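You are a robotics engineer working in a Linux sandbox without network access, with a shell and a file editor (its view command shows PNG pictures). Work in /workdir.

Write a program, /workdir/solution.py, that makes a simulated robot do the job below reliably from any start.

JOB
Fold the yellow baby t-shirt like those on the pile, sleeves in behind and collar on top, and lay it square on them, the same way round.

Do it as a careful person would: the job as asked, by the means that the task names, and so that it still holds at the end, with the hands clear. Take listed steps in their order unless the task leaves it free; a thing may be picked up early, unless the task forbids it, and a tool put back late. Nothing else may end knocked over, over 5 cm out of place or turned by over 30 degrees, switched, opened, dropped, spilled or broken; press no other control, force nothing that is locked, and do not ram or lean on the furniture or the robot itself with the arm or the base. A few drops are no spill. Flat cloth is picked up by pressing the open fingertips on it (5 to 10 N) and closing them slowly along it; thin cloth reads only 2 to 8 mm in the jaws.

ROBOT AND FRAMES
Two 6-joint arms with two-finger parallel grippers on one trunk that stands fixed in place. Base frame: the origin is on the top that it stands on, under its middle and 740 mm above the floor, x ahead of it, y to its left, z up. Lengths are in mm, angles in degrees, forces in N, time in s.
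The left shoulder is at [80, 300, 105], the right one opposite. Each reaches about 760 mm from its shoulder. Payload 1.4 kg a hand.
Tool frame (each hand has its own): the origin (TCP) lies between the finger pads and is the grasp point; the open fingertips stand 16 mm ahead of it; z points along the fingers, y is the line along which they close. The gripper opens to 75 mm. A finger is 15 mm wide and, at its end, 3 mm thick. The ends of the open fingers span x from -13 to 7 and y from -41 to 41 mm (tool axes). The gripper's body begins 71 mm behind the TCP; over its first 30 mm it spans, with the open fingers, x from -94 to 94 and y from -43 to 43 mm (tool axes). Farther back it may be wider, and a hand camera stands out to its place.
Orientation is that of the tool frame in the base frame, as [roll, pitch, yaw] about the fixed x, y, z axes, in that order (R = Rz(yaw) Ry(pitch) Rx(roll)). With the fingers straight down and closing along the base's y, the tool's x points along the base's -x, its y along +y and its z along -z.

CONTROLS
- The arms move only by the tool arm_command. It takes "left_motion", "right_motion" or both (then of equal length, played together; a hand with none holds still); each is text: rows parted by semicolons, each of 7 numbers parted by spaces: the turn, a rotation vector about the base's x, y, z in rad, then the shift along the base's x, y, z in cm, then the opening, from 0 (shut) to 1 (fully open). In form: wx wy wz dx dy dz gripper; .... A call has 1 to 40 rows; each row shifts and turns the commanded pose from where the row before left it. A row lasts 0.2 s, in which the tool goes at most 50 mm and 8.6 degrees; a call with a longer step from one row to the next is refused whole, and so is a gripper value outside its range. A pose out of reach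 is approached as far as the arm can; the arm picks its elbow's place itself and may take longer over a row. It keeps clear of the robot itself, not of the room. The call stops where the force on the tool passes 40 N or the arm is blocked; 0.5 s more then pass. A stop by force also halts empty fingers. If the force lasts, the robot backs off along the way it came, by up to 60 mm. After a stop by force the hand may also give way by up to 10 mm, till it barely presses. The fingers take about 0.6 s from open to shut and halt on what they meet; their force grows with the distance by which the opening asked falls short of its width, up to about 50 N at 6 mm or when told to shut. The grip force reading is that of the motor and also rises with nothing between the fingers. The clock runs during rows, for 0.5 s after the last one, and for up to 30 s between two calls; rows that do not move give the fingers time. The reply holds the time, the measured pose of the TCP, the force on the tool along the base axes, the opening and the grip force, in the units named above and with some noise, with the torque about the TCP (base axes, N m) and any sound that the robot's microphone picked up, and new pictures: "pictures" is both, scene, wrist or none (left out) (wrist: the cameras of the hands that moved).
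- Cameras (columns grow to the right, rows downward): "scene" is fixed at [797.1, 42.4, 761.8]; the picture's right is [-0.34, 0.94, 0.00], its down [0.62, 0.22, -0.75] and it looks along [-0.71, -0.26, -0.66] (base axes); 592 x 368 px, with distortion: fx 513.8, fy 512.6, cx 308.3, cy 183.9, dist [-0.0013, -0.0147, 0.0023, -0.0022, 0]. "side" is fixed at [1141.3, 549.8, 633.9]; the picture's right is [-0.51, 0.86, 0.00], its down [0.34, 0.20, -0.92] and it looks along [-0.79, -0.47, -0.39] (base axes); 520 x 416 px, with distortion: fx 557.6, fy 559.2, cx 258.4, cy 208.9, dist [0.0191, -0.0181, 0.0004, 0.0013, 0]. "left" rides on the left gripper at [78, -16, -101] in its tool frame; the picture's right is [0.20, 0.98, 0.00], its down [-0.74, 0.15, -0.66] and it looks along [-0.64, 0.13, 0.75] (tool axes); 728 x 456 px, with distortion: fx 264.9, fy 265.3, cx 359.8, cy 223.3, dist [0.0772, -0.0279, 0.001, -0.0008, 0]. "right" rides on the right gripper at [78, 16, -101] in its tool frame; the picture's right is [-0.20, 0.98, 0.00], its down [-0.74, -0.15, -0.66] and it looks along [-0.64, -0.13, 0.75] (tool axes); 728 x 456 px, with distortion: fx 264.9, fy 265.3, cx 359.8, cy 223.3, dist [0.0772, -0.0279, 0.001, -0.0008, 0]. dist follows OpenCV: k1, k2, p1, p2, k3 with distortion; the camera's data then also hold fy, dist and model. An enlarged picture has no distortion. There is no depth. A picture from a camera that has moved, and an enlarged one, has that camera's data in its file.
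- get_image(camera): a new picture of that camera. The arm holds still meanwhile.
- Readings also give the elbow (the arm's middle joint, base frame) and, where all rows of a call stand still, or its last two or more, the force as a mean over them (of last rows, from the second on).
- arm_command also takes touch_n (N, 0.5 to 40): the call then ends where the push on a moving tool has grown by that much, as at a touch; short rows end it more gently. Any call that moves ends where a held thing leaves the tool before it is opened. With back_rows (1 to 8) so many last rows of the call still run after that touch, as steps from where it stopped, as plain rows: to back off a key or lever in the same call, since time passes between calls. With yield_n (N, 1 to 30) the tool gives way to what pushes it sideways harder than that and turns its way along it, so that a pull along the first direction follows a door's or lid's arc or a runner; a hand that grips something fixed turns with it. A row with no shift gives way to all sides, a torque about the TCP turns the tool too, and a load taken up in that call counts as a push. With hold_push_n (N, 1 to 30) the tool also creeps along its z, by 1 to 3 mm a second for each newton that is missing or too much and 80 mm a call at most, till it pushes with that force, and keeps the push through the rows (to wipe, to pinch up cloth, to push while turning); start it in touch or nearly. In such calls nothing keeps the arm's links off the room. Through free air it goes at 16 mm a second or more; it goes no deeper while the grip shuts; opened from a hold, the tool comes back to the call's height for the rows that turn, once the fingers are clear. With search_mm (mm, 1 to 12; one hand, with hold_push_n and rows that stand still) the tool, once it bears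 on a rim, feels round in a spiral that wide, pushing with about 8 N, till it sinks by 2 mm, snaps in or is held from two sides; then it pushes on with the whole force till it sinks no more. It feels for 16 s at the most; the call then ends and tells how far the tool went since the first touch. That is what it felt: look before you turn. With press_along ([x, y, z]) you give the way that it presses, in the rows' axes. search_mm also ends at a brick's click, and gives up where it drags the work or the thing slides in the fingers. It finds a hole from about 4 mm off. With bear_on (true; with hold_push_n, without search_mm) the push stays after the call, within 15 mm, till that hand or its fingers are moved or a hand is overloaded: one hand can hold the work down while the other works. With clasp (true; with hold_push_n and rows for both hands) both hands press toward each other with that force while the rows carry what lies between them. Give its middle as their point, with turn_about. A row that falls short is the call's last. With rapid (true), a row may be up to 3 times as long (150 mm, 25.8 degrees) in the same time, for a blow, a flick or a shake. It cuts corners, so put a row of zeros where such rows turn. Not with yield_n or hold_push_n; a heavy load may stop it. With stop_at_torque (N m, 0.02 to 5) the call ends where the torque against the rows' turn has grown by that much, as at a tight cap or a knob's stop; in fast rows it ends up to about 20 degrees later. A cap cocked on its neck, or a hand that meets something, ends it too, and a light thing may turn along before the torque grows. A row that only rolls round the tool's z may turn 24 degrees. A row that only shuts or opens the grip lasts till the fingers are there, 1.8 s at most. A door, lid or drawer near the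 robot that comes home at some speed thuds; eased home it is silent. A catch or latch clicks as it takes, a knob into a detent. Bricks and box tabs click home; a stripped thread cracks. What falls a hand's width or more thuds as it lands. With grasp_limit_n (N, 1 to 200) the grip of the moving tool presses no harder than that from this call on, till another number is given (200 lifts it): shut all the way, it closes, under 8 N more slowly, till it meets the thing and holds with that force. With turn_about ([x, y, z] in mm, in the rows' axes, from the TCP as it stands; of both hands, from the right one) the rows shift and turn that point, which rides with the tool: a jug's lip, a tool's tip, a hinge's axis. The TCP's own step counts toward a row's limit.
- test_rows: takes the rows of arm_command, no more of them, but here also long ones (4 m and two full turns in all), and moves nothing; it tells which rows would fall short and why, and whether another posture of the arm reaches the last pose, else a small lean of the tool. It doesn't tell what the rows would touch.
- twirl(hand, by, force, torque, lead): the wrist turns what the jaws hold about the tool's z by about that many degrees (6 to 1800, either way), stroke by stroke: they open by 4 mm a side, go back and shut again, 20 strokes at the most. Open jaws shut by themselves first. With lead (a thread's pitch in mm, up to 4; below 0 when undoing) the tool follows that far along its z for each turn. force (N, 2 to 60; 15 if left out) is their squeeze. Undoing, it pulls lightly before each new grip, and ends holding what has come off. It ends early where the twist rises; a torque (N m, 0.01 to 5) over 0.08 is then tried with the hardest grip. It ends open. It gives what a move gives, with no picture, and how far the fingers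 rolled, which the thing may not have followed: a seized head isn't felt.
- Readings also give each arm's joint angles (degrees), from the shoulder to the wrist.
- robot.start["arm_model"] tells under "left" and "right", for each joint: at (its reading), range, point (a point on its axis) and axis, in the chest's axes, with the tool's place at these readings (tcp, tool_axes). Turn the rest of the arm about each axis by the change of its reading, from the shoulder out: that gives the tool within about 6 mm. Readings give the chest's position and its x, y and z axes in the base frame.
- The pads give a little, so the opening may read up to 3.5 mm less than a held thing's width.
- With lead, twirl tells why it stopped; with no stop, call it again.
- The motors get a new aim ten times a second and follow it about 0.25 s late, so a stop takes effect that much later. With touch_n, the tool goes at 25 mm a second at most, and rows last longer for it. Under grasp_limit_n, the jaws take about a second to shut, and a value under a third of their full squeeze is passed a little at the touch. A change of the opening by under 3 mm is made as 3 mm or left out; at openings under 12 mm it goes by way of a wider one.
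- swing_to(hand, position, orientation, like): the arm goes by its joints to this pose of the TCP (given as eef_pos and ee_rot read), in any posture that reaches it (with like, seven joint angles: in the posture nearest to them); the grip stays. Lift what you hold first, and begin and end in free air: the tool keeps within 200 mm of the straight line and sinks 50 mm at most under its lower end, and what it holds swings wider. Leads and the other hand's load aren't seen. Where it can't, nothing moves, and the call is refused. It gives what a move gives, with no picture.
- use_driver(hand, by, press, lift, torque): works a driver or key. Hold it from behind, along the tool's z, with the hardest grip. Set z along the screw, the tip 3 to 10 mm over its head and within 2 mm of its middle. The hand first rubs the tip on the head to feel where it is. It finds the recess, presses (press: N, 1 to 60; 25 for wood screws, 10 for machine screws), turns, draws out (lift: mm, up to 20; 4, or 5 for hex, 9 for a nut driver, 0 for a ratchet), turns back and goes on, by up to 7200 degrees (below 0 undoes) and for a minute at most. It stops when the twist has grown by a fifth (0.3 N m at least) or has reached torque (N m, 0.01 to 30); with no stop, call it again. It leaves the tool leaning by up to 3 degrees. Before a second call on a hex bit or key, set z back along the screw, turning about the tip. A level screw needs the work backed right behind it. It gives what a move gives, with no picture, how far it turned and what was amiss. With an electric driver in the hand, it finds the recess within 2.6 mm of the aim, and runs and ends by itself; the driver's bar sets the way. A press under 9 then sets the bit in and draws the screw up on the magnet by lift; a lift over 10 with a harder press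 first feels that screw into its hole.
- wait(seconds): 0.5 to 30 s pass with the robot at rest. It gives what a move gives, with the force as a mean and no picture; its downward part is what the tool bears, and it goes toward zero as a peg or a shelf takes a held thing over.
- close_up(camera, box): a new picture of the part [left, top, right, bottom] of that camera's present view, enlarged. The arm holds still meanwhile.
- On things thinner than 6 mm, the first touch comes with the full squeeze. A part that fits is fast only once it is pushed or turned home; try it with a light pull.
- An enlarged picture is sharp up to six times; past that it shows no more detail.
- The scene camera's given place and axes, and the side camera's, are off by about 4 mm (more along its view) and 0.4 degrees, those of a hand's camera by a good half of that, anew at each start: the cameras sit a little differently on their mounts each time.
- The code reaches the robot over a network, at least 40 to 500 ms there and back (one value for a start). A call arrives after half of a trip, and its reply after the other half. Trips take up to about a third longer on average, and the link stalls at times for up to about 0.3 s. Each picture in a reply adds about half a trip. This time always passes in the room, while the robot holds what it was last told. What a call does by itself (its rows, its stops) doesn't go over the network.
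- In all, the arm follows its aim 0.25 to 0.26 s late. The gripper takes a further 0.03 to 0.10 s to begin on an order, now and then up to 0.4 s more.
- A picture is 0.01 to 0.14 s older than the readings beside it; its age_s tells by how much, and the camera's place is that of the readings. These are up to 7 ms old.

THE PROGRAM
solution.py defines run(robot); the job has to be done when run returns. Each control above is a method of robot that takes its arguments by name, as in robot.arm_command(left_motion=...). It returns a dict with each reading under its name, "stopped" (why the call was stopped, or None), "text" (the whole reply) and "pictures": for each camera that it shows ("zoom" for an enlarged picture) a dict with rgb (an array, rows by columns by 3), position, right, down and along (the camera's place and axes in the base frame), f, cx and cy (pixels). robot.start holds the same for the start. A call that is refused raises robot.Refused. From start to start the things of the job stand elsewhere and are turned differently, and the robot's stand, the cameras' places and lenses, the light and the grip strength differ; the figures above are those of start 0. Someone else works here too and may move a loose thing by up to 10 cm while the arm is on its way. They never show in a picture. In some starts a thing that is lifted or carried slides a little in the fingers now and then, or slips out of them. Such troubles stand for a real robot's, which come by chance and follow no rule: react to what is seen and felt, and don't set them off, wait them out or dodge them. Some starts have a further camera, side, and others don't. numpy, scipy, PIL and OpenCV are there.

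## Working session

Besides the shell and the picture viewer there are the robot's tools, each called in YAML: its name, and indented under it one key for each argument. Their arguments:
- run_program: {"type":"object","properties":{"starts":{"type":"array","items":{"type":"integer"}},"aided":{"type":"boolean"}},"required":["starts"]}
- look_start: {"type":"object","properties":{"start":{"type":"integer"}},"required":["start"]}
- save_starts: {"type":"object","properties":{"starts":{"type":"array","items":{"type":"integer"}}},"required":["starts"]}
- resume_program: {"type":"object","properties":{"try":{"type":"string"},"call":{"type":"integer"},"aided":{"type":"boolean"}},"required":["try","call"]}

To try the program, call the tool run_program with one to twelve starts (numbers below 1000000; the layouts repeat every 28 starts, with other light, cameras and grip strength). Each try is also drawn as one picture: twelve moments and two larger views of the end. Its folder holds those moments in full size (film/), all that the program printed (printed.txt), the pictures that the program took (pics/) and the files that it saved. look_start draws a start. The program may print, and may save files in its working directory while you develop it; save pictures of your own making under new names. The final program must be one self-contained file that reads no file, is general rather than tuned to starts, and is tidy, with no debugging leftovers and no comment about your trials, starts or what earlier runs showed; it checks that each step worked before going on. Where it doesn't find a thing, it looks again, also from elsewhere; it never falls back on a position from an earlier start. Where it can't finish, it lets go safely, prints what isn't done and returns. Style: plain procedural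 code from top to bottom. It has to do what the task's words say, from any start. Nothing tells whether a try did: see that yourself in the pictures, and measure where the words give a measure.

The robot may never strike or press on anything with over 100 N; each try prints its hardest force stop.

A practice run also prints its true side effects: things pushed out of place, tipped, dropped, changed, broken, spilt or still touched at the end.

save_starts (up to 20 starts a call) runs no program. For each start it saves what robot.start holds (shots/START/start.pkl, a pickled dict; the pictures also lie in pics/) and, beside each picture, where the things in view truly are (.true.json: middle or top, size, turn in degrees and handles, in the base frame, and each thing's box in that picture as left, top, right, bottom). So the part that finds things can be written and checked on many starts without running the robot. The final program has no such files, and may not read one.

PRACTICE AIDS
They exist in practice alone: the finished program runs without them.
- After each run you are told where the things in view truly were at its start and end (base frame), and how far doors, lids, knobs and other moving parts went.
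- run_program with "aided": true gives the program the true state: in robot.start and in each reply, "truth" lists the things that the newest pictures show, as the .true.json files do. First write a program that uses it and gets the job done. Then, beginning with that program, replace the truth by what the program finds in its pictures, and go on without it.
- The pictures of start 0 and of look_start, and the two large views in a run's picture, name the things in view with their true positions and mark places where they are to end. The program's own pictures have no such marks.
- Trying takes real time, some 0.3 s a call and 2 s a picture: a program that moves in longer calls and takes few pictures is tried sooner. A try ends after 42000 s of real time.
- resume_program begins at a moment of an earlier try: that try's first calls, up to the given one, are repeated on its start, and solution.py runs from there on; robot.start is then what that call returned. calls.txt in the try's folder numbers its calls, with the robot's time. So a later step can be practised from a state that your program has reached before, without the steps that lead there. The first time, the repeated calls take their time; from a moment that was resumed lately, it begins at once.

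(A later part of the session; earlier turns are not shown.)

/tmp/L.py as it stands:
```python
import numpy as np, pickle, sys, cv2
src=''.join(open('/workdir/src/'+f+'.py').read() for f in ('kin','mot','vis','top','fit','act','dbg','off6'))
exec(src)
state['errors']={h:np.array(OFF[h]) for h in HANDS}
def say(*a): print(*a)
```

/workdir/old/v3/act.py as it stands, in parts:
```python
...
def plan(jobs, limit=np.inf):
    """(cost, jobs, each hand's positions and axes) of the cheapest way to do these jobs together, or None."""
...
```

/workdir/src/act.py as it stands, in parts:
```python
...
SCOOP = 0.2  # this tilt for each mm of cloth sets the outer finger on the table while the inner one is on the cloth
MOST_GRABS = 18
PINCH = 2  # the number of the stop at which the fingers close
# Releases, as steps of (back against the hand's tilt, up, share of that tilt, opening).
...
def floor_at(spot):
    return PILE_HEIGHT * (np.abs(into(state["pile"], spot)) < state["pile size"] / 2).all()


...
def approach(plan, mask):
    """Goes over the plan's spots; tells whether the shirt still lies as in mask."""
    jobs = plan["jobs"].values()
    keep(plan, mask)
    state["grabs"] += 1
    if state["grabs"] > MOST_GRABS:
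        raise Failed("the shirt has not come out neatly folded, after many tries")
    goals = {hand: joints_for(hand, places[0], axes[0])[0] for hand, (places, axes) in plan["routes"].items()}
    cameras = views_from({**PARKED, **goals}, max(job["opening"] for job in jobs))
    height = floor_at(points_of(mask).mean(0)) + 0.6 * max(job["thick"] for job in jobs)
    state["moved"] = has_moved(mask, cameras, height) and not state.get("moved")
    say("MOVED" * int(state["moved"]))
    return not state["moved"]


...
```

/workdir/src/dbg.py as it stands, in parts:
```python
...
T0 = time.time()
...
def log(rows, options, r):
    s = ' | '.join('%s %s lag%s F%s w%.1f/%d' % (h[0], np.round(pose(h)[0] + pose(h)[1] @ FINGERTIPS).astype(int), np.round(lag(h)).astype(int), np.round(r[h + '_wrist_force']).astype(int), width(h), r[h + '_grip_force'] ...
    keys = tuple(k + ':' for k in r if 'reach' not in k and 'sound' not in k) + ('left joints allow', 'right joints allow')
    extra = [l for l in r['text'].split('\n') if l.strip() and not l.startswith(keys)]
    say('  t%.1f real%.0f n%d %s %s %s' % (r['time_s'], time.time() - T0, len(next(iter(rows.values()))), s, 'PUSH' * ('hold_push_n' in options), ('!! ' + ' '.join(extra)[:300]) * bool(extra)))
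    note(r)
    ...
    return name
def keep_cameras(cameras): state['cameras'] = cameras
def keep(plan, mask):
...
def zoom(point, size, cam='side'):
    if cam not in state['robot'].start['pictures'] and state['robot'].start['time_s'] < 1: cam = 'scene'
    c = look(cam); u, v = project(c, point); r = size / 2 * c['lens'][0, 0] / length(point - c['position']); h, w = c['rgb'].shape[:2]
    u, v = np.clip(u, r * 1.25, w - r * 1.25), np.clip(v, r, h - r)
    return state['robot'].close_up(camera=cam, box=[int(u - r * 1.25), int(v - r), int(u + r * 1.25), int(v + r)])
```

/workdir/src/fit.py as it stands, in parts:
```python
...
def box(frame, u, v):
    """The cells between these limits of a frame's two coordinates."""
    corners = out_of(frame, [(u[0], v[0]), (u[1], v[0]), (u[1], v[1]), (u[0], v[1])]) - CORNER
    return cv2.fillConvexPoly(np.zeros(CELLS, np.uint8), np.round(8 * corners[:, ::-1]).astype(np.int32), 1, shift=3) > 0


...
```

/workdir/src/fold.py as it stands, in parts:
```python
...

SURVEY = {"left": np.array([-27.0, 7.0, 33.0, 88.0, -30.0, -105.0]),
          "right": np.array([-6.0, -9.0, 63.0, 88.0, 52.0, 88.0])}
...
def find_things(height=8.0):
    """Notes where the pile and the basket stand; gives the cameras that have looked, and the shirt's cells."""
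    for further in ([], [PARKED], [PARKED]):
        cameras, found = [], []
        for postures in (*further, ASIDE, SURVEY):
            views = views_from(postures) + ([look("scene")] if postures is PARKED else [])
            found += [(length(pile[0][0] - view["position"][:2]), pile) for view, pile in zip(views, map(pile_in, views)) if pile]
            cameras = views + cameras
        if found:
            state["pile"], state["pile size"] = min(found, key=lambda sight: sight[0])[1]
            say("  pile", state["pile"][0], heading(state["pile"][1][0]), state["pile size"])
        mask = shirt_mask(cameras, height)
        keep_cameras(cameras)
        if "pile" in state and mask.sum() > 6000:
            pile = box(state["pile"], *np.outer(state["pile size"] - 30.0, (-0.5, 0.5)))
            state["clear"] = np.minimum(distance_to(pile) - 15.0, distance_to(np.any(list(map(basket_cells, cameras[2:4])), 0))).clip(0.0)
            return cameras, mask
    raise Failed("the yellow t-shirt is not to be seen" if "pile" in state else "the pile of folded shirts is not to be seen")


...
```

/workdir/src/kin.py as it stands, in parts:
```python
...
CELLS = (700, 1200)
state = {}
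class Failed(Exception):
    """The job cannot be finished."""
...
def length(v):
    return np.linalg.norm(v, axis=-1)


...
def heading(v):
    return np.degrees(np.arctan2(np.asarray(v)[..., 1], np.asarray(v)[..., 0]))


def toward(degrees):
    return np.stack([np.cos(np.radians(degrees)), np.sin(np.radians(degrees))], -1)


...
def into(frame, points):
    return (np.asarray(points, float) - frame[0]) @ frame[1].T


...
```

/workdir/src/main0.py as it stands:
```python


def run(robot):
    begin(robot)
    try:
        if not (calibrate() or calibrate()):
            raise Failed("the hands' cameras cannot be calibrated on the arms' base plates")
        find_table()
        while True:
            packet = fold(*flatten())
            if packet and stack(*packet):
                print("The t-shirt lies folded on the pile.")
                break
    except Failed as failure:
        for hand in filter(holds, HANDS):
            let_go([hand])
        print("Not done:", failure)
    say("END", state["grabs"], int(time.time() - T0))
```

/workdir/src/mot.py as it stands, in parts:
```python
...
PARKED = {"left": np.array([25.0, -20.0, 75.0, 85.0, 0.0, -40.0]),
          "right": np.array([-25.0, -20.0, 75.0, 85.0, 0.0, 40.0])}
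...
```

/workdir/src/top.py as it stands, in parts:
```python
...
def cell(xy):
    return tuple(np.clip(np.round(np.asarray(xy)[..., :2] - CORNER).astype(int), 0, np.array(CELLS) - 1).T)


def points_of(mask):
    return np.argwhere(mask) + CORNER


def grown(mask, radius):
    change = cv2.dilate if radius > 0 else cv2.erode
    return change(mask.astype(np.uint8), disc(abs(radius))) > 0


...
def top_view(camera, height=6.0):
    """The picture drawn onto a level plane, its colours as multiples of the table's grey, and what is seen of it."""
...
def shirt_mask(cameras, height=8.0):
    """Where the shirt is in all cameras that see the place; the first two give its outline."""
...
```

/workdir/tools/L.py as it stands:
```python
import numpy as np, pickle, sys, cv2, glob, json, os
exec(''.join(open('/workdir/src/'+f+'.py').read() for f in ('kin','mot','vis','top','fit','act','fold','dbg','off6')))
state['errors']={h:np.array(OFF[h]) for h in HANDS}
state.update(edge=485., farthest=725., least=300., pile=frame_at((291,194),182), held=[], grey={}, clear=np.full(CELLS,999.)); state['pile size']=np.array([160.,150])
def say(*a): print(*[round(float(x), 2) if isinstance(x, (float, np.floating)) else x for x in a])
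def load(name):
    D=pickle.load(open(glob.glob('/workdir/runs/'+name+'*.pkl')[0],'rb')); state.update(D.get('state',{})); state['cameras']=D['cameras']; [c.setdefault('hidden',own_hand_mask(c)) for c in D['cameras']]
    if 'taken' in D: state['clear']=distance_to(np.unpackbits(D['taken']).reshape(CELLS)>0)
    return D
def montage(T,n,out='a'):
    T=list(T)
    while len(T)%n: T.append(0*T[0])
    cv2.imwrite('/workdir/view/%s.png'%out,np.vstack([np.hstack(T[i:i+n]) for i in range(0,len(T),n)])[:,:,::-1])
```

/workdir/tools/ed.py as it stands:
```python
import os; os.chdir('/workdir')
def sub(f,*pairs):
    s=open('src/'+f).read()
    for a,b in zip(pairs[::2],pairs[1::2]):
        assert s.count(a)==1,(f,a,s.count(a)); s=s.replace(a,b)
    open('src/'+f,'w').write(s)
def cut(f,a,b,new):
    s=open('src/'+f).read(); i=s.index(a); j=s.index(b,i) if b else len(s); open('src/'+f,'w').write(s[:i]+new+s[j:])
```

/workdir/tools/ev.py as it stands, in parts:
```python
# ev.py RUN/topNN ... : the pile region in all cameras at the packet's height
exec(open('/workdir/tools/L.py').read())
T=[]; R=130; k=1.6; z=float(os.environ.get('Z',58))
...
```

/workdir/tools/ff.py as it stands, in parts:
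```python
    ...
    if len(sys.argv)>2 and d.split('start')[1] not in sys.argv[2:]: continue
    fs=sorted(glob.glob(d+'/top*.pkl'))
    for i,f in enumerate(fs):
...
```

```bash
cd /workdir
python3 - <<'E'
exec(open('/workdir/tools/ed.py').read())
sub('act.py','''    state["grabs"] += 1
    if state["grabs"] > MOST_GRABS:
        raise Failed("the shirt has not come out neatly folded, after many tries")
''','','MOST_GRABS = 18\n','')
sub('mot.py','grabs=0','steps=0')
sub('main0.py','state["grabs"]','state["steps"]')
sub('fold.py','''    for further in ([], [PARKED], [PARKED]):
''','''    state["steps"] += 1
    if state["steps"] > MOST_STEPS:
        raise Failed("the t-shirt has not come out neatly folded on the pile, after many tries")
    for further in ([], [PARKED], [PARKED]):
''','''SURVEY = {''','''MOST_STEPS = 150
SURVEY = {''')
sub('dbg.py','''def keep_cameras(cameras): state['cameras'] = cameras''','''LIMIT = 3000
def keep_cameras(cameras):
    state['cameras'] = cameras
    if time.time() - T0 > LIMIT: raise Failed('practice time is up')''')
E
python3 - <<'E'
import re
f='/workdir/runs/061_start54/log.txt'
L=open(f).read().split('\n'); idx=[i for i,l in enumerate(L) if l.startswith('SIDE 1.0 None')]
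open(f,'w').write('\n'.join(L[:idx[2]]+L[idx[-1]:]))
E
du -sh runs/061_start54; rm -f runs/061_start54/pics/[1-9][0-9][0-9]_* runs/061_start54/pics/1[0-9][0-9][0-9]_*; df -h /workdir | tail -1
cat > tools/sum.sh <<'E'
#!/bin/bash
# compact story of runs
cd /workdir; W=130 tools/lg.sh "$@" | grep -v '  pile \[\|^EDGE' | sed 's/\.\([] ,]\)/\1/g; s/  */ /g; s/^SPREAD.*)\] /SP /; s/ True 430.0//; s/^ t[0-9].*!! /!!/; s/\[ /[/g; s/-0\b/0/g; s/widths //; s/short //; s/sleeves //; s/ \[[01], [01], [01], [01]\]//'"; s/[(]'\(.\)[a-z]*', '\(.\)[a-z]*'[)]/\1\2/g" | awk '/^==/{printf "\n%s\n",$0;next}{printf "%s;",$0}' | cut -c1-${C:-2600}
E
chmod +x tools/sum.sh; tools/sum.sh 061_start50 061_start54; ls runs/061*/pics/*zoom*.png; python3 tools/mont.py view/b.png 4 480 runs/061*/pics/*zoom*.png
```

```text
852M	runs/061_start54
/dev/vda        252G   11G   71G  14% /

== 061_start50
SP 0;SP 368; span 396; flat? [394 -109] -175 [238 246 251 270] [79 96 85 95 72] [215 186];HEM [394 -105] -172 turn 189; span 206; flat? [302 23] -88 [245 253 254 255] [-8 -9 -9 -8 -9] [161 170];HEM [302 23] -87 direct 196; span 197; flat? [174 -94] 3 [249 255 256 256] [0 0 0 0 -7] [175 170];SLIDE [170 -110] [55 -107 235 -137]; edges [164 -112] 3.1 [123 127 129 130 176 173 158] [123 127 127 126 150 169 160];SIDE 1.0 [rb, ls]; held [78 90 87 39]; held [69 79 77 30]; edges [161 -110] 2.6 [79 77 77 77 72 69 76] [123 127 128 127 126 171 161];SLIDE [170 -20] [55 57 235 49]; edges [172 -26] -2.6 [84 82 80 79 73 71 83] [123 127 127 127 147 170 161];SIDE -1.0 [lb, rs]; held [83 110 114 90]; held [71 87 88 72]; edges [168 -43] 1.1 [85 82 80 79 73 66 73] [52 52 66 74 78 80 85];SP 345; span 377;SP 297; span 323;HEM [413 -92] -172 up direct 195; span 218; flat? [166 -85] 1 [230 236 231 221] [7 0 0 10 19] [168 170];HEM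 [166 -80] 0 direct 181; span 213; flat? [170 -108] -1 [247 250 247 244] [0 0 0 0 10] [160 155];SLIDE [170 -85] [55 105 235 131]; edges [171 -98] -3.1 [124 125 126 124 167 161 121] [121 125 125 123 146 144 130];SIDE 1.0 [rb, ls]; held [81 93 98 48]; held [74 79 88 31]; edges [166 -95] -2.6 [75 78 79 79 75 75 76] [121 125 125 123 151 148 135];SLIDE [170 -20] [55 57 235 56]; edges [171 -22] -6.1 [79 82 83 83 79 81 89] [121 125 125 123 165 182 147];SIDE -1.0 [lb, rs]; held [96 93 89 87]; held [85 80 79 77]; edges [164 -36] -3.4 [78 82 83 83 82 80 85] [76 73 74 85 85 87 86];HALF 327.86;PACKET [298 -54] 0.1 [178 172] 186.04 0.92; pile now [283 178] -171.59 [23908, 4094, 6094];RESULT [-90 75 -89 96] turn 0.65 [163 185] 0.93 collar [182 4] 0.65;SP 0 False 250.0;END 19 2630;
== 061_start54
SP 0;SP 381; span 399; flat? [401 -121] -176 [241 247 253 255] [79 99 89 95 72] [204 202];HEM [401 -119] -174 turn 197; span 209; flat? [310 25] -90 [246 248 252 255] [-12 -11 -10 -11 -10] [161 168];HEM [308 25] -90 direct 198; span 216; flat? [176 -138] 5 [243 240 250 252] [-14 -12 -15 -11 -10] [150 168];SLIDE [170 -115] [55 99 235 120]; edges [178 -133] 4.2 [125 128 130 128 130 144 145] [121 122 123 125 137 164 162];SIDE 1.0 [rb, ls]; held [77 92 94 70]; held [74 77 78 55]; edges [175 -128] 3.7 [79 78 80 79 79 78 76] [121 122 123 126 134 164 164];SLIDE [170 -20] [55 58 235 58]; edges [175 -25] -4.4 [80 83 82 81 81 79 76] [121 122 123 125 165 176 170];SIDE -1.0 [lb, rs]; held [71 76 75 39]; edges [173 -33] -2.2 [80 83 82 81 80 76 71] [76 72 70 73 73 71 82];HALF 332.99;PACKET [316 -35] -4.73 [177 160] 178.08 0.94; pile now [330 167] -178.36 [18319, 6465, 7026];RESULT [-78 80 -85 89] turn -1.32 [158 175] 0.92 collar [136 39] 0.43;SP 0 False 250.0;SP 195; span 191;SP 0;SP 405; span 393;HEM [415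 -118] -172 up direct 204; span 209; flat? [161 -127] 4 [246 235 242 237] [-10 -12 -20 -12 -9] [184 192];SIDE 1.0 None; edges [162 -127] 5.0 [125 114 121 118 116 179 129] [121 121 120 118 157 186 158];SIDE 1.0 None; edges [161 -127] 4.5 [125 114 121 119 118 181 130] [122 120 120 117 153 184 158];SIDE 1.0 None; edges [164 -127] 4.2 [124 113 121 119 118 181 127] [121 120 120 117 117 185 163];SIDE 1.0 [rb, ls]; held [91 91 89 85]; held [83 81 79 76]; edges [159 -128] 4.8 [80 82 85 84 84 80 74] [121 120 120 118 151 185 159];SLIDE [170 -20] [55 62 235 61]; edges [173 -21] -5.2 [82 89 91 90 89 88 83] [121 120 120 117 160 189 152];SIDE -1.0 [lb, rs]; held [79 83 86 92]; held [76 81 80 79]; edges [170 -28] -4.2 [83 89 90 90 88 85 79] [73 74 74 73 71 77 82];HALF 334.65;END 19 17847;
runs/061_start29/pics/157_zoom.png
runs/061_start33/pics/136_zoom.png
runs/061_start37/pics/159_zoom.png
runs/061_start39/pics/155_zoom.png
runs/061_start42/pics/151_zoom.png
runs/061_start46/pics/133_zoom.png
runs/061_start46/pics/239_zoom.png
runs/061_start47/pics/238_zoom.png
runs/061_start50/pics/230_zoom.png
```

View /workdir/view/b.png

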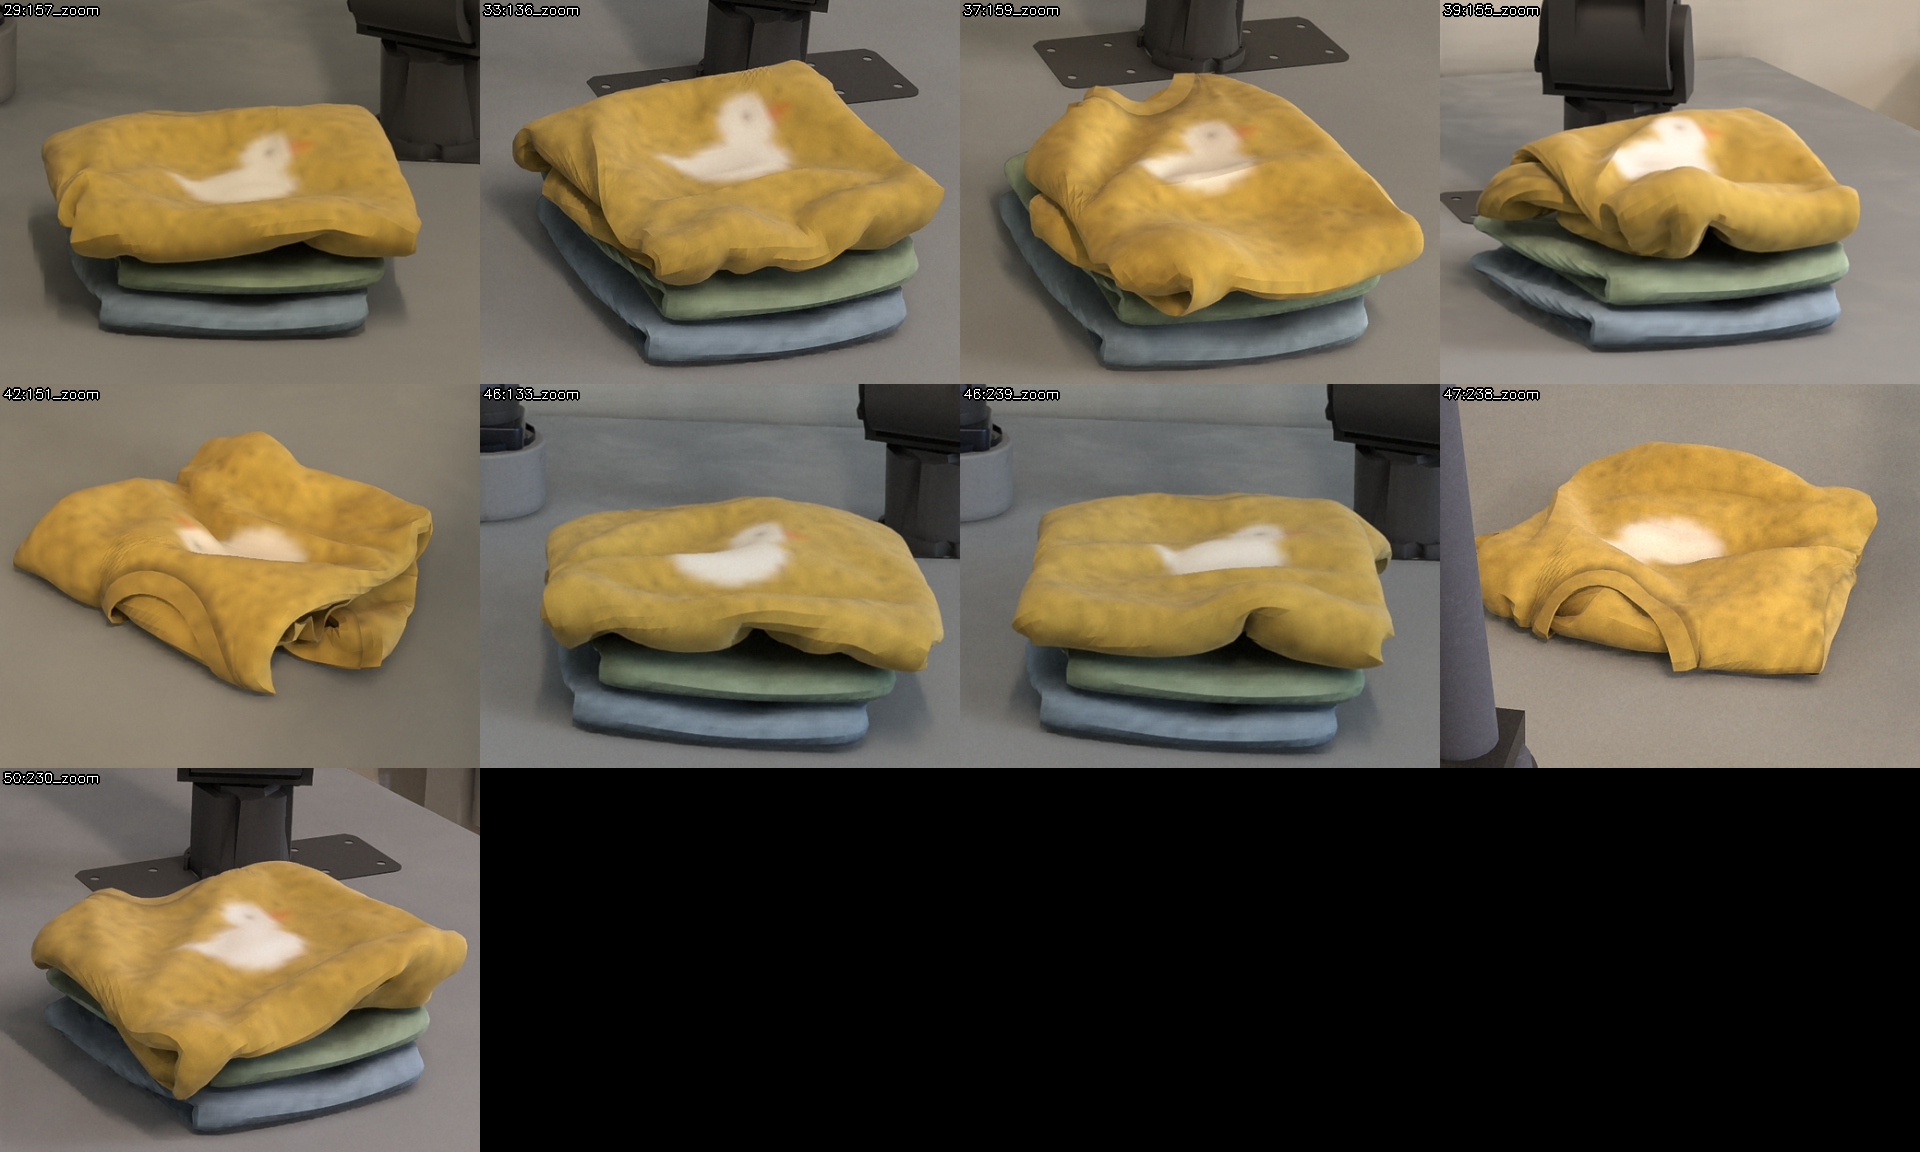

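```bash
cd /workdir; cat > tools/rv.py <<'E'
# rv.py RUNGLOB : strip, packet and result of every stacking, enlarged
exec(open('/workdir/tools/L.py').read())
T=[]; k=float(os.environ.get('K',1.25))
def tile(f,z,cam,H,W=115):
    D=load(f[14:-4]); m=shirt_mask(D['cameras'],z); P=points_of(m); mid=(P.min(0)+P.max(0))/2
    if floor_at(mid): z+=45; m=shirt_mask(D['cameras'],z); mid=state['pile'][0]
    c=min(D['cameras'],key=lambda c:length(c['position'][:2]-mid)+(m&~top_view(c,z)[1]).sum()/10)
    im=np.clip(top_view(c,z)[0]*140,0,255).astype(np.uint8)
    pb=box(state['pile'],(-85,85),(-79,79)); im[pb&~grown(pb,-1)&(np.indices(CELLS).sum(0)%8<3)]=(0,0,255)
    for j in ((D.get('plan') or {}).get('jobs') or {}).values(): q=cell(j['spot']); cv2.circle(im,(int(q[1]),int(q[0])),2,(255,0,0),-1)
    q=cell(mid); im=np.pad(im,((H,H),(W,W),(0,0)))[q[0]:q[0]+2*H,q[1]:q[1]+2*W][::-1,::-1]
    im=cv2.resize(im,None,fx=k,fy=k,interpolation=cv2.INTER_CUBIC); cv2.putText(im,f.split('start')[1][:-4],(3,14),0,0.5,(255,255,255),1); return im
for d in sorted(sum((glob.glob('/workdir/runs/'+a) for a in sys.argv[1:]),[])):
    F=sorted(glob.glob(d+'/top*.pkl'))
    for i,f in enumerate(F):
        if f.endswith('_end.pkl') and i>1: T.append(np.vstack([tile(F[i-2],10,0,180),tile(F[i-1],20,0,112),tile(f,20,0,112)]))
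n=int(os.environ.get('N',6))
for j in range(0,len(T),n): montage(T[j:j+n],n,'abcdef'[j//n])
print(len(T))
E
N=5 K=1.5 python3 tools/rv.py '061*'
```

```text
10
```

View /workdir/view/a.png

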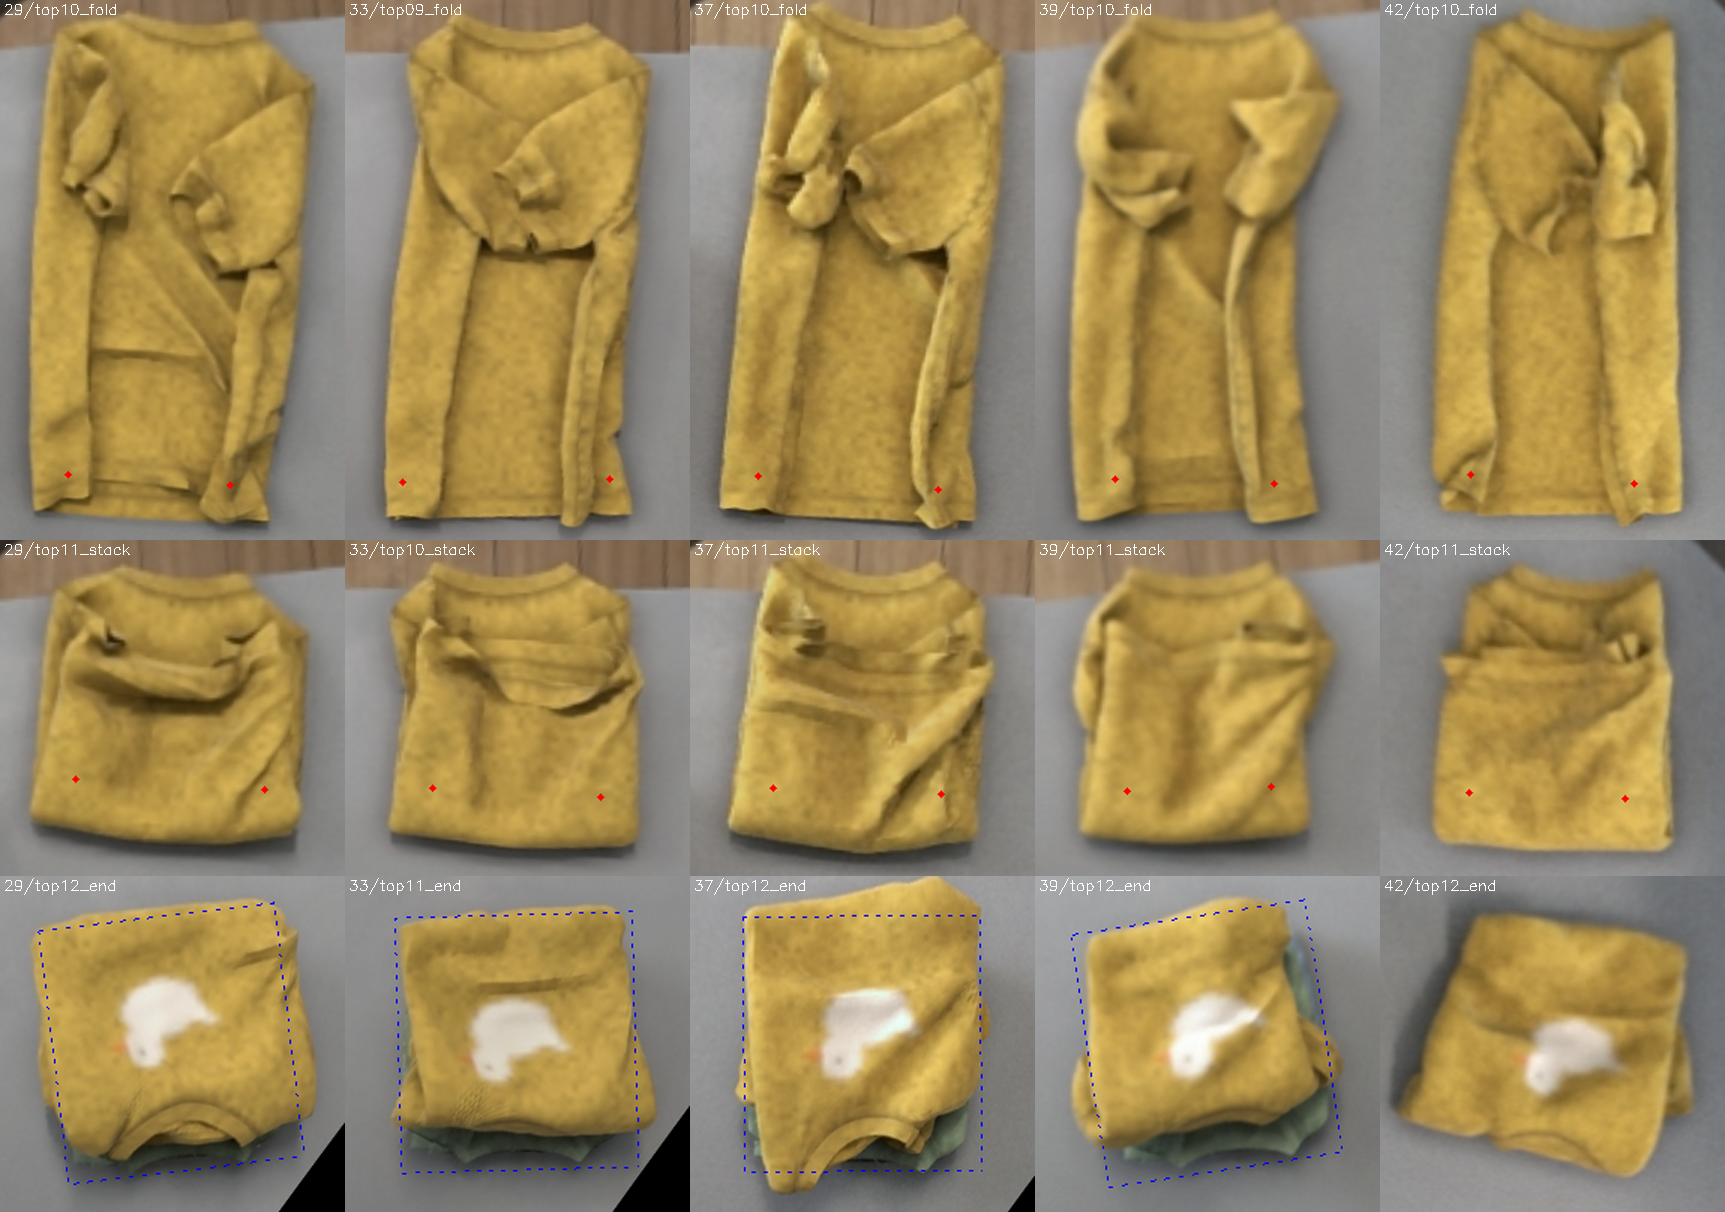

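View /workdir/view/b.png

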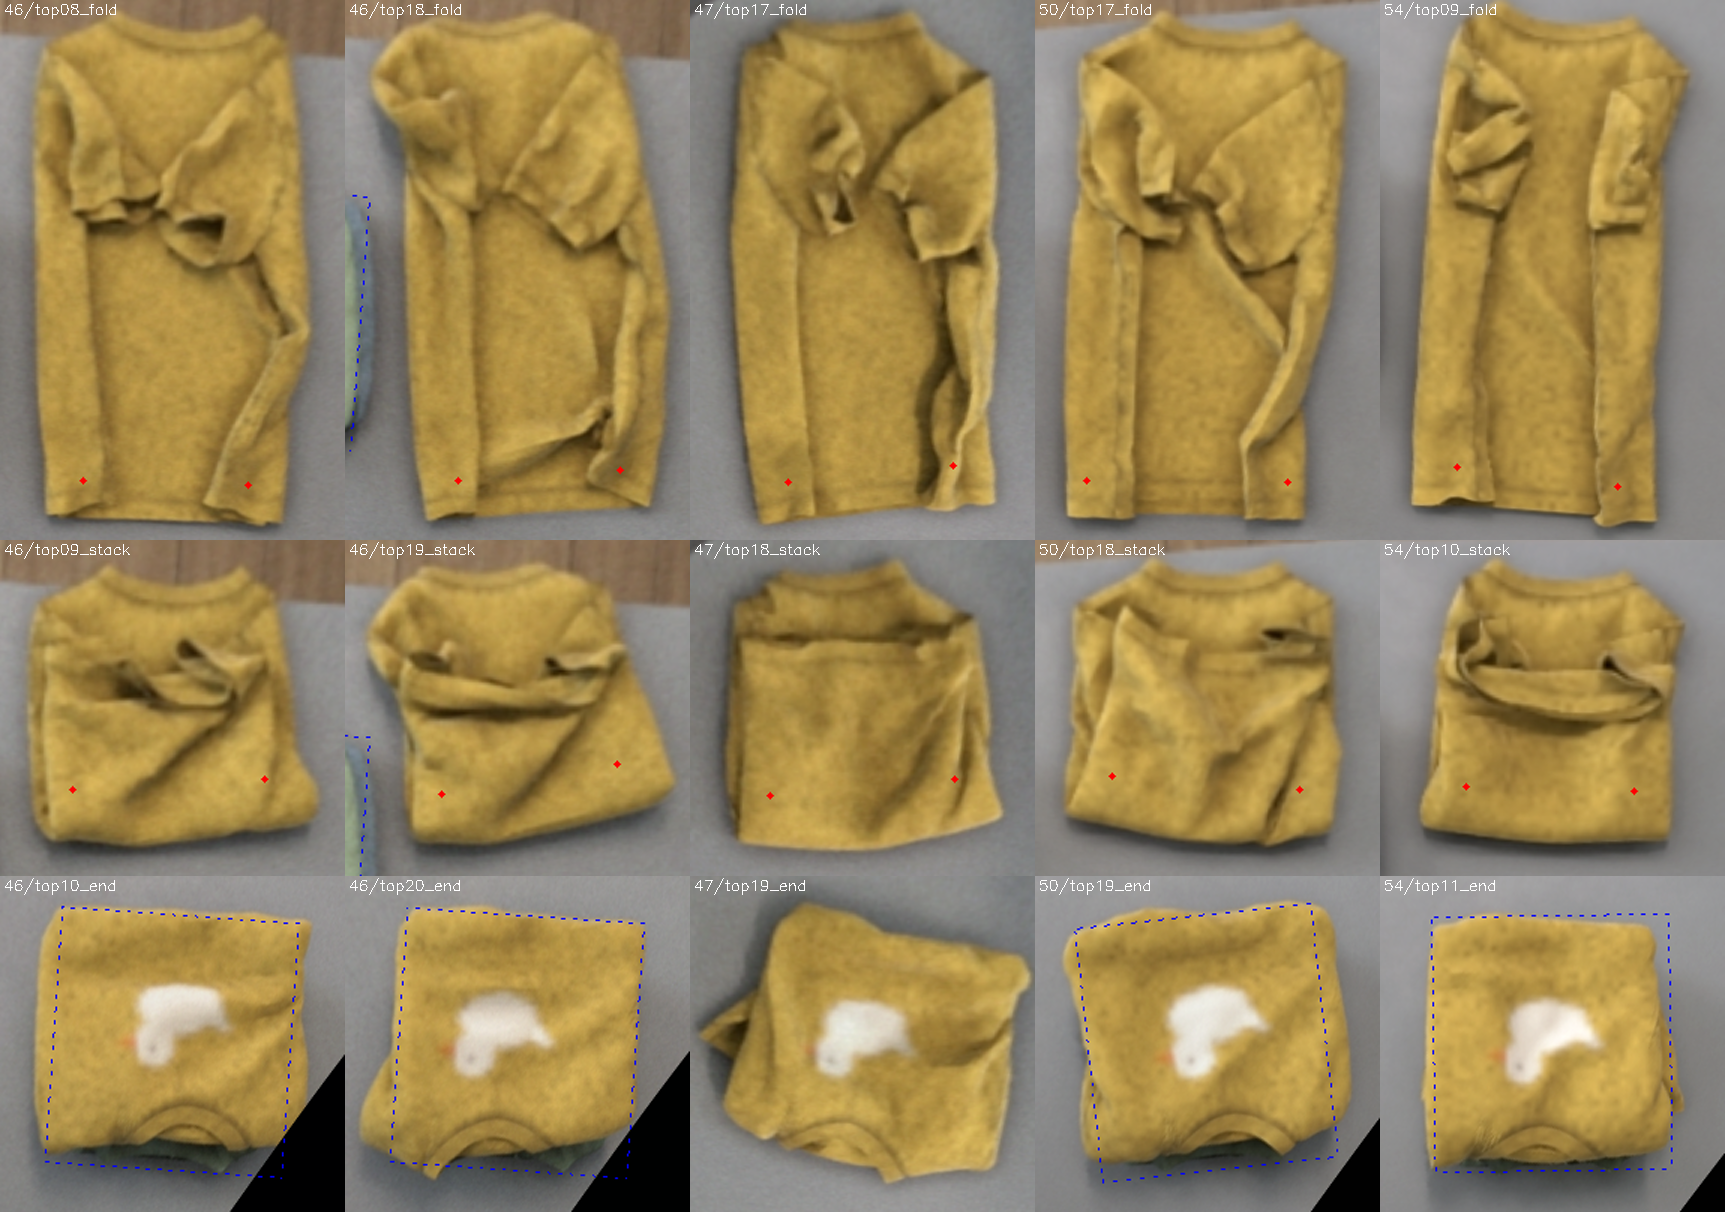

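```bash
cd /workdir; cat > tools/sf.py <<'E'
# sf.py RUNGLOB : planned and real places of the hands in side folds, in the shirt's frame
exec(open('/workdir/tools/L.py').read())
import re
rows=[]
for d in sorted(glob.glob('/workdir/runs/'+sys.argv[1])):
    L=open(d+'/log.txt').read().split('\n')
    for i,l in enumerate(L):
        if l.startswith('KEPT') and 'fold_side' in l:
            D=load(d[14:]+'/'+l.split()[1]); plan=D['plan']
            seq=[]
            for m in L[i+1:]:
                if m.startswith('  held True') or m.startswith('  held False') or m.startswith('KEPT'): break
                if m.startswith('  t'): seq.append(m)
            p=[k for k,m in enumerate(seq) if 'PUSH' in m]
            if not p or len(plan['jobs'])<2: continue
            out=''
            for k,(h,j) in enumerate(plan['jobs'].items()):
                side=-np.sign(j['inward'][1]); fr=(j['spot'],np.array([toward(heading(j['inward'])+90*side),j['inward']]))
                g=lambda m:np.array(re.search(h[0]+r' \[([^]]*)\]',m).group(1).split(),float)
                w=re.search(h[0]+r' \[.*? w([0-9.]*)',seq[p[-1]]).group(1)
                a,b=g(seq[p[-1]]),g(seq[-2]); ax=plan['routes'][h][1]
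                def ang(A):
                    y=A[:,1]*np.sign(A[:2,1]@j['inward']); z=A[:,2]
                    return '%3d/%3d/%3d'%(np.degrees(np.arctan2(y[:2]@fr[1][0],y[:2]@fr[1][1])),np.degrees(np.arctan2(z[:2]@fr[1][0],-z[2])),np.degrees(np.arctan2(-z[:2]@fr[1][1],-z[2])))
                out+=' | %s w%s pinch %3d %3d end %3d %3d z%2d (plan %3d %3d) %s %s'%(h[0],w,*into(fr,a[:2]),*into(fr,b[:2]),b[2],*into(fr,j['end']),ang(ax[PINCH]),ang(ax[-5]))
            rows.append((side,d[-2:]+' '+l.split()[1][3:5]+out))
for s,r in sorted(rows): print('RL'[int(s>0)],r)
E
python3 tools/sf.py '061*'
```

```text
R 29 09 | l w2.2 pinch   1  -3 end  -6  52 z11 (plan   0  46)  -6/ -8/  0 -17/ 15/ 47 | r w2.2 pinch   4  -3 end -18 144 z25 (plan -17 122)   0/ 14/ -1   5/ 11/ 21
R 33 08 | l w2.8 pinch   0  -4 end   0  52 z18 (plan   0  49) -19/-16/  4 -24/-15/ 51 | r w2.4 pinch   6  -4 end -20 151 z25 (plan -20 148)  -1/ 17/ -2   0/ 10/ 22
R 37 09 | l w2.2 pinch   1  -3 end  -2  53 z13 (plan   0  48)  -5/ -4/ -1 -21/ 13/ 48 | r w2.1 pinch   3  -6 end -20 170 z26 (plan -21 152)   4/ 18/  0   1/ 14/ 18
R 39 09 | l w2.9 pinch   1  -2 end   0  55 z12 (plan   0  48) -20/-13/  3 -15/  6/ 47 | r w3.6 pinch   6  -3 end -10  91 z25 (plan -12  86)  -4/ 18/ -3   5/ 14/ 25
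R 39 18 | l w2.4 pinch   0  -1 end   1  52 z15 (plan   0  48)   8/ -5/ -2   0/-13/ 47 | r w3.4 pinch  14  -1 end  -9  74 z21 (plan  -6  46) -27/ 28/-17  -6/ 14/ 29
R 42 09 | l w3.6 pinch   2  -1 end  -2  43 z15 (plan   0  42)  -8/ -2/ -1 -13/  9/ 46 | r w4.5 pinch   9  -3 end -12  92 z24 (plan  -9  66)  -1/ 20/ -2  11/ 18/ 26
R 46 07 | l w2.2 pinch  -2  -3 end  -2  53 z16 (plan   0  47)   9/ 13/  0  -4/ 30/ 41 | r w2.4 pinch  20  -2 end -20 157 z23 (plan -19 135) -13/ 30/ -9   3/  8/ 23
R 46 17 | l w2.4 pinch   0  -8 end  -1  50 z17 (plan   0  46)   3/ 16/  0  -1/ 29/ 43 | r w1.9 pinch   9  -4 end -19 152 z28 (plan -15 112) -14/ 27/ -9  11/ 15/ 29
R 47 16 | l w4.2 pinch   2  -3 end  -1  53 z17 (plan   0  48) -11/ -7/  0 -22/  1/ 49 | r w2.7 pinch   5  -5 end -19 135 z26 (plan -16 114)   1/ 14/ -1   3/ 11/ 24
R 50 08 | l w2.0 pinch   2  -5 end  -2  52 z14 (plan   0  49)  -5/ -7/ -1 -11/ 11/ 48 | r w2.0 pinch   4  -5 end -14 113 z25 (plan -11  85)  -4/ 20/ -3   6/ 14/ 26
R 50 16 | l w2.0 pinch   1  -4 end  -5  50 z12 (plan   0  46)  -7/-10/  0 -20/ -5/ 49 | r w2.0 pinch   4  -9 end -18 134 z26 (plan -15 110)   0/ 11/ -2   2/ 13/ 24
R 54 08 | l w3.5 pinch   1  -5 end  -5  48 z11 (plan   0  45)  -8/-10/  0 -14/ 15/ 47 | r w4.1 pinch   4  -4 end -11 112 z23 (plan -14 105)   0/ 18/ -2   8/ 12/ 25
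R 54 19 | l w2.3 pinch   1  -3 end  -2  50 z10 (plan   0  45)  -4/ -9/ -1 -14/ 15/ 44 | r w2.3 pinch   6  -3 end -16 151 z25 (plan -18 131)   2/ 17/ -1   5/ 10/ 17
L 29 07 | r w2.2 pinch   7  -7 end  -2  50 z11 (plan   0  46)  -9/  6/ -2 -15/  6/ 47 | l w4.6 pinch   1  -4 end -15  88 z25 (plan -10  71)   1/  8/ -1  13/ 32/ 27
L 33 06 | r w2.0 pinch   4  -7 end  -5  54 z17 (plan   0  52) -15/ -7/  0 -17/ 15/ 36 | l w4.4 pinch   5  -2 end -23 160 z24 (plan -21 156)  21/  5/  0  26/ 19/ 10
L 37 07 | r w2.1 pinch   8  -8 end  -4  52 z12 (plan   0  48) -11/  7/ -3 -16/  7/ 47 | l w4.9 pinch   0  -3 end -13  84 z25 (plan  -7  54)   3/  4/ -1  14/ 37/ 28
L 39 08 | r w2.2 pinch   6  -9 end   0  51 z12 (plan   0  49)   2/ 10/ -1  -8/ 11/ 47 | l w4.3 pinch   6  -4 end -12 100 z26 (plan -11  83)  -1/ 17/ -2   6/ 18/ 23
L 39 17 | r w2.2 pinch   5  -8 end  -2  53 z13 (plan   0  47)  -8/  1/ -2 -17/ 13/ 44 | l w2.6 pinch   2  -4 end -16 135 z25 (plan -18 128)   0/ 10/ -1   5/ 13/ 16
L 42 07 | r w3.6 pinch   0  -8 end  -4  45 z16 (plan   0  41)   5/  6/ -1  23/ 38/ 50 | l w4.7 pinch   1  -5 end -24 153 z24 (plan -17 122)  -5/  1/ -2   0/ 28/ 18
L 46 05 | r w2.2 pinch   5  -9 end   0  49 z19 (plan   0  47) -10/  1/ -2 -22/  0/ 41 | l w2.4 pinch   0  -6 end -14 103 z27 (plan -12  88)   0/  2/ -2  10/ 32/ 16
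L 46 15 | r w1.9 pinch   7 -10 end  -3  45 z16 (plan   0  44)  -9/  6/ -2 -16/  1/ 42 | l w3.8 pinch   6  -4 end  -9  77 z24 (plan  -5  38)  24/  9/  2  34/ 24/ 19
L 47 14 | r w1.9 pinch  10  -8 end  -3  53 z 8 (plan   0  48)  -2/ 14/ -2  -8/  3/ 46 | l w3.4 pinch   1  -4 end -16  86 z25 (plan  -6  43)   1/ 10/ -1  14/ 26/ 27
L 50 06 | r w2.0 pinch   5  -6 end   0  53 z16 (plan   0  48) -10/  3/ -2 -18/  8/ 45 | l w4.4 pinch   1  -5 end -17 107 z25 (plan -13  94)   0/  7/ -1  10/ 25/ 18
L 50 14 | r w2.0 pinch   7  -7 end  -1  56 z11 (plan   0  49)  -9/ 11/ -3 -12/  4/ 46 | l w4.8 pinch   1  -4 end -16  97 z25 (plan -10  75)  -1/  7/ -2  12/ 31/ 25
L 54 06 | r w2.0 pinch   8  -7 end  -1  53 z18 (plan   0  51) -13/  5/ -3 -23/  3/ 45 | l w4.6 pinch   0  -3 end -13  69 z24 (plan  -7  50)   4/  1/ -1  16/ 40/ 28
L 54 17 | r w2.3 pinch   7  -5 end  -4  49 z17 (plan   0  47)  -9/  4/ -2 -20/ 10/ 40 | l w2.9 pinch   8  -3 end -18 124 z24 (plan -14 102)  22/  9/  1  30/ 21/ 16
```

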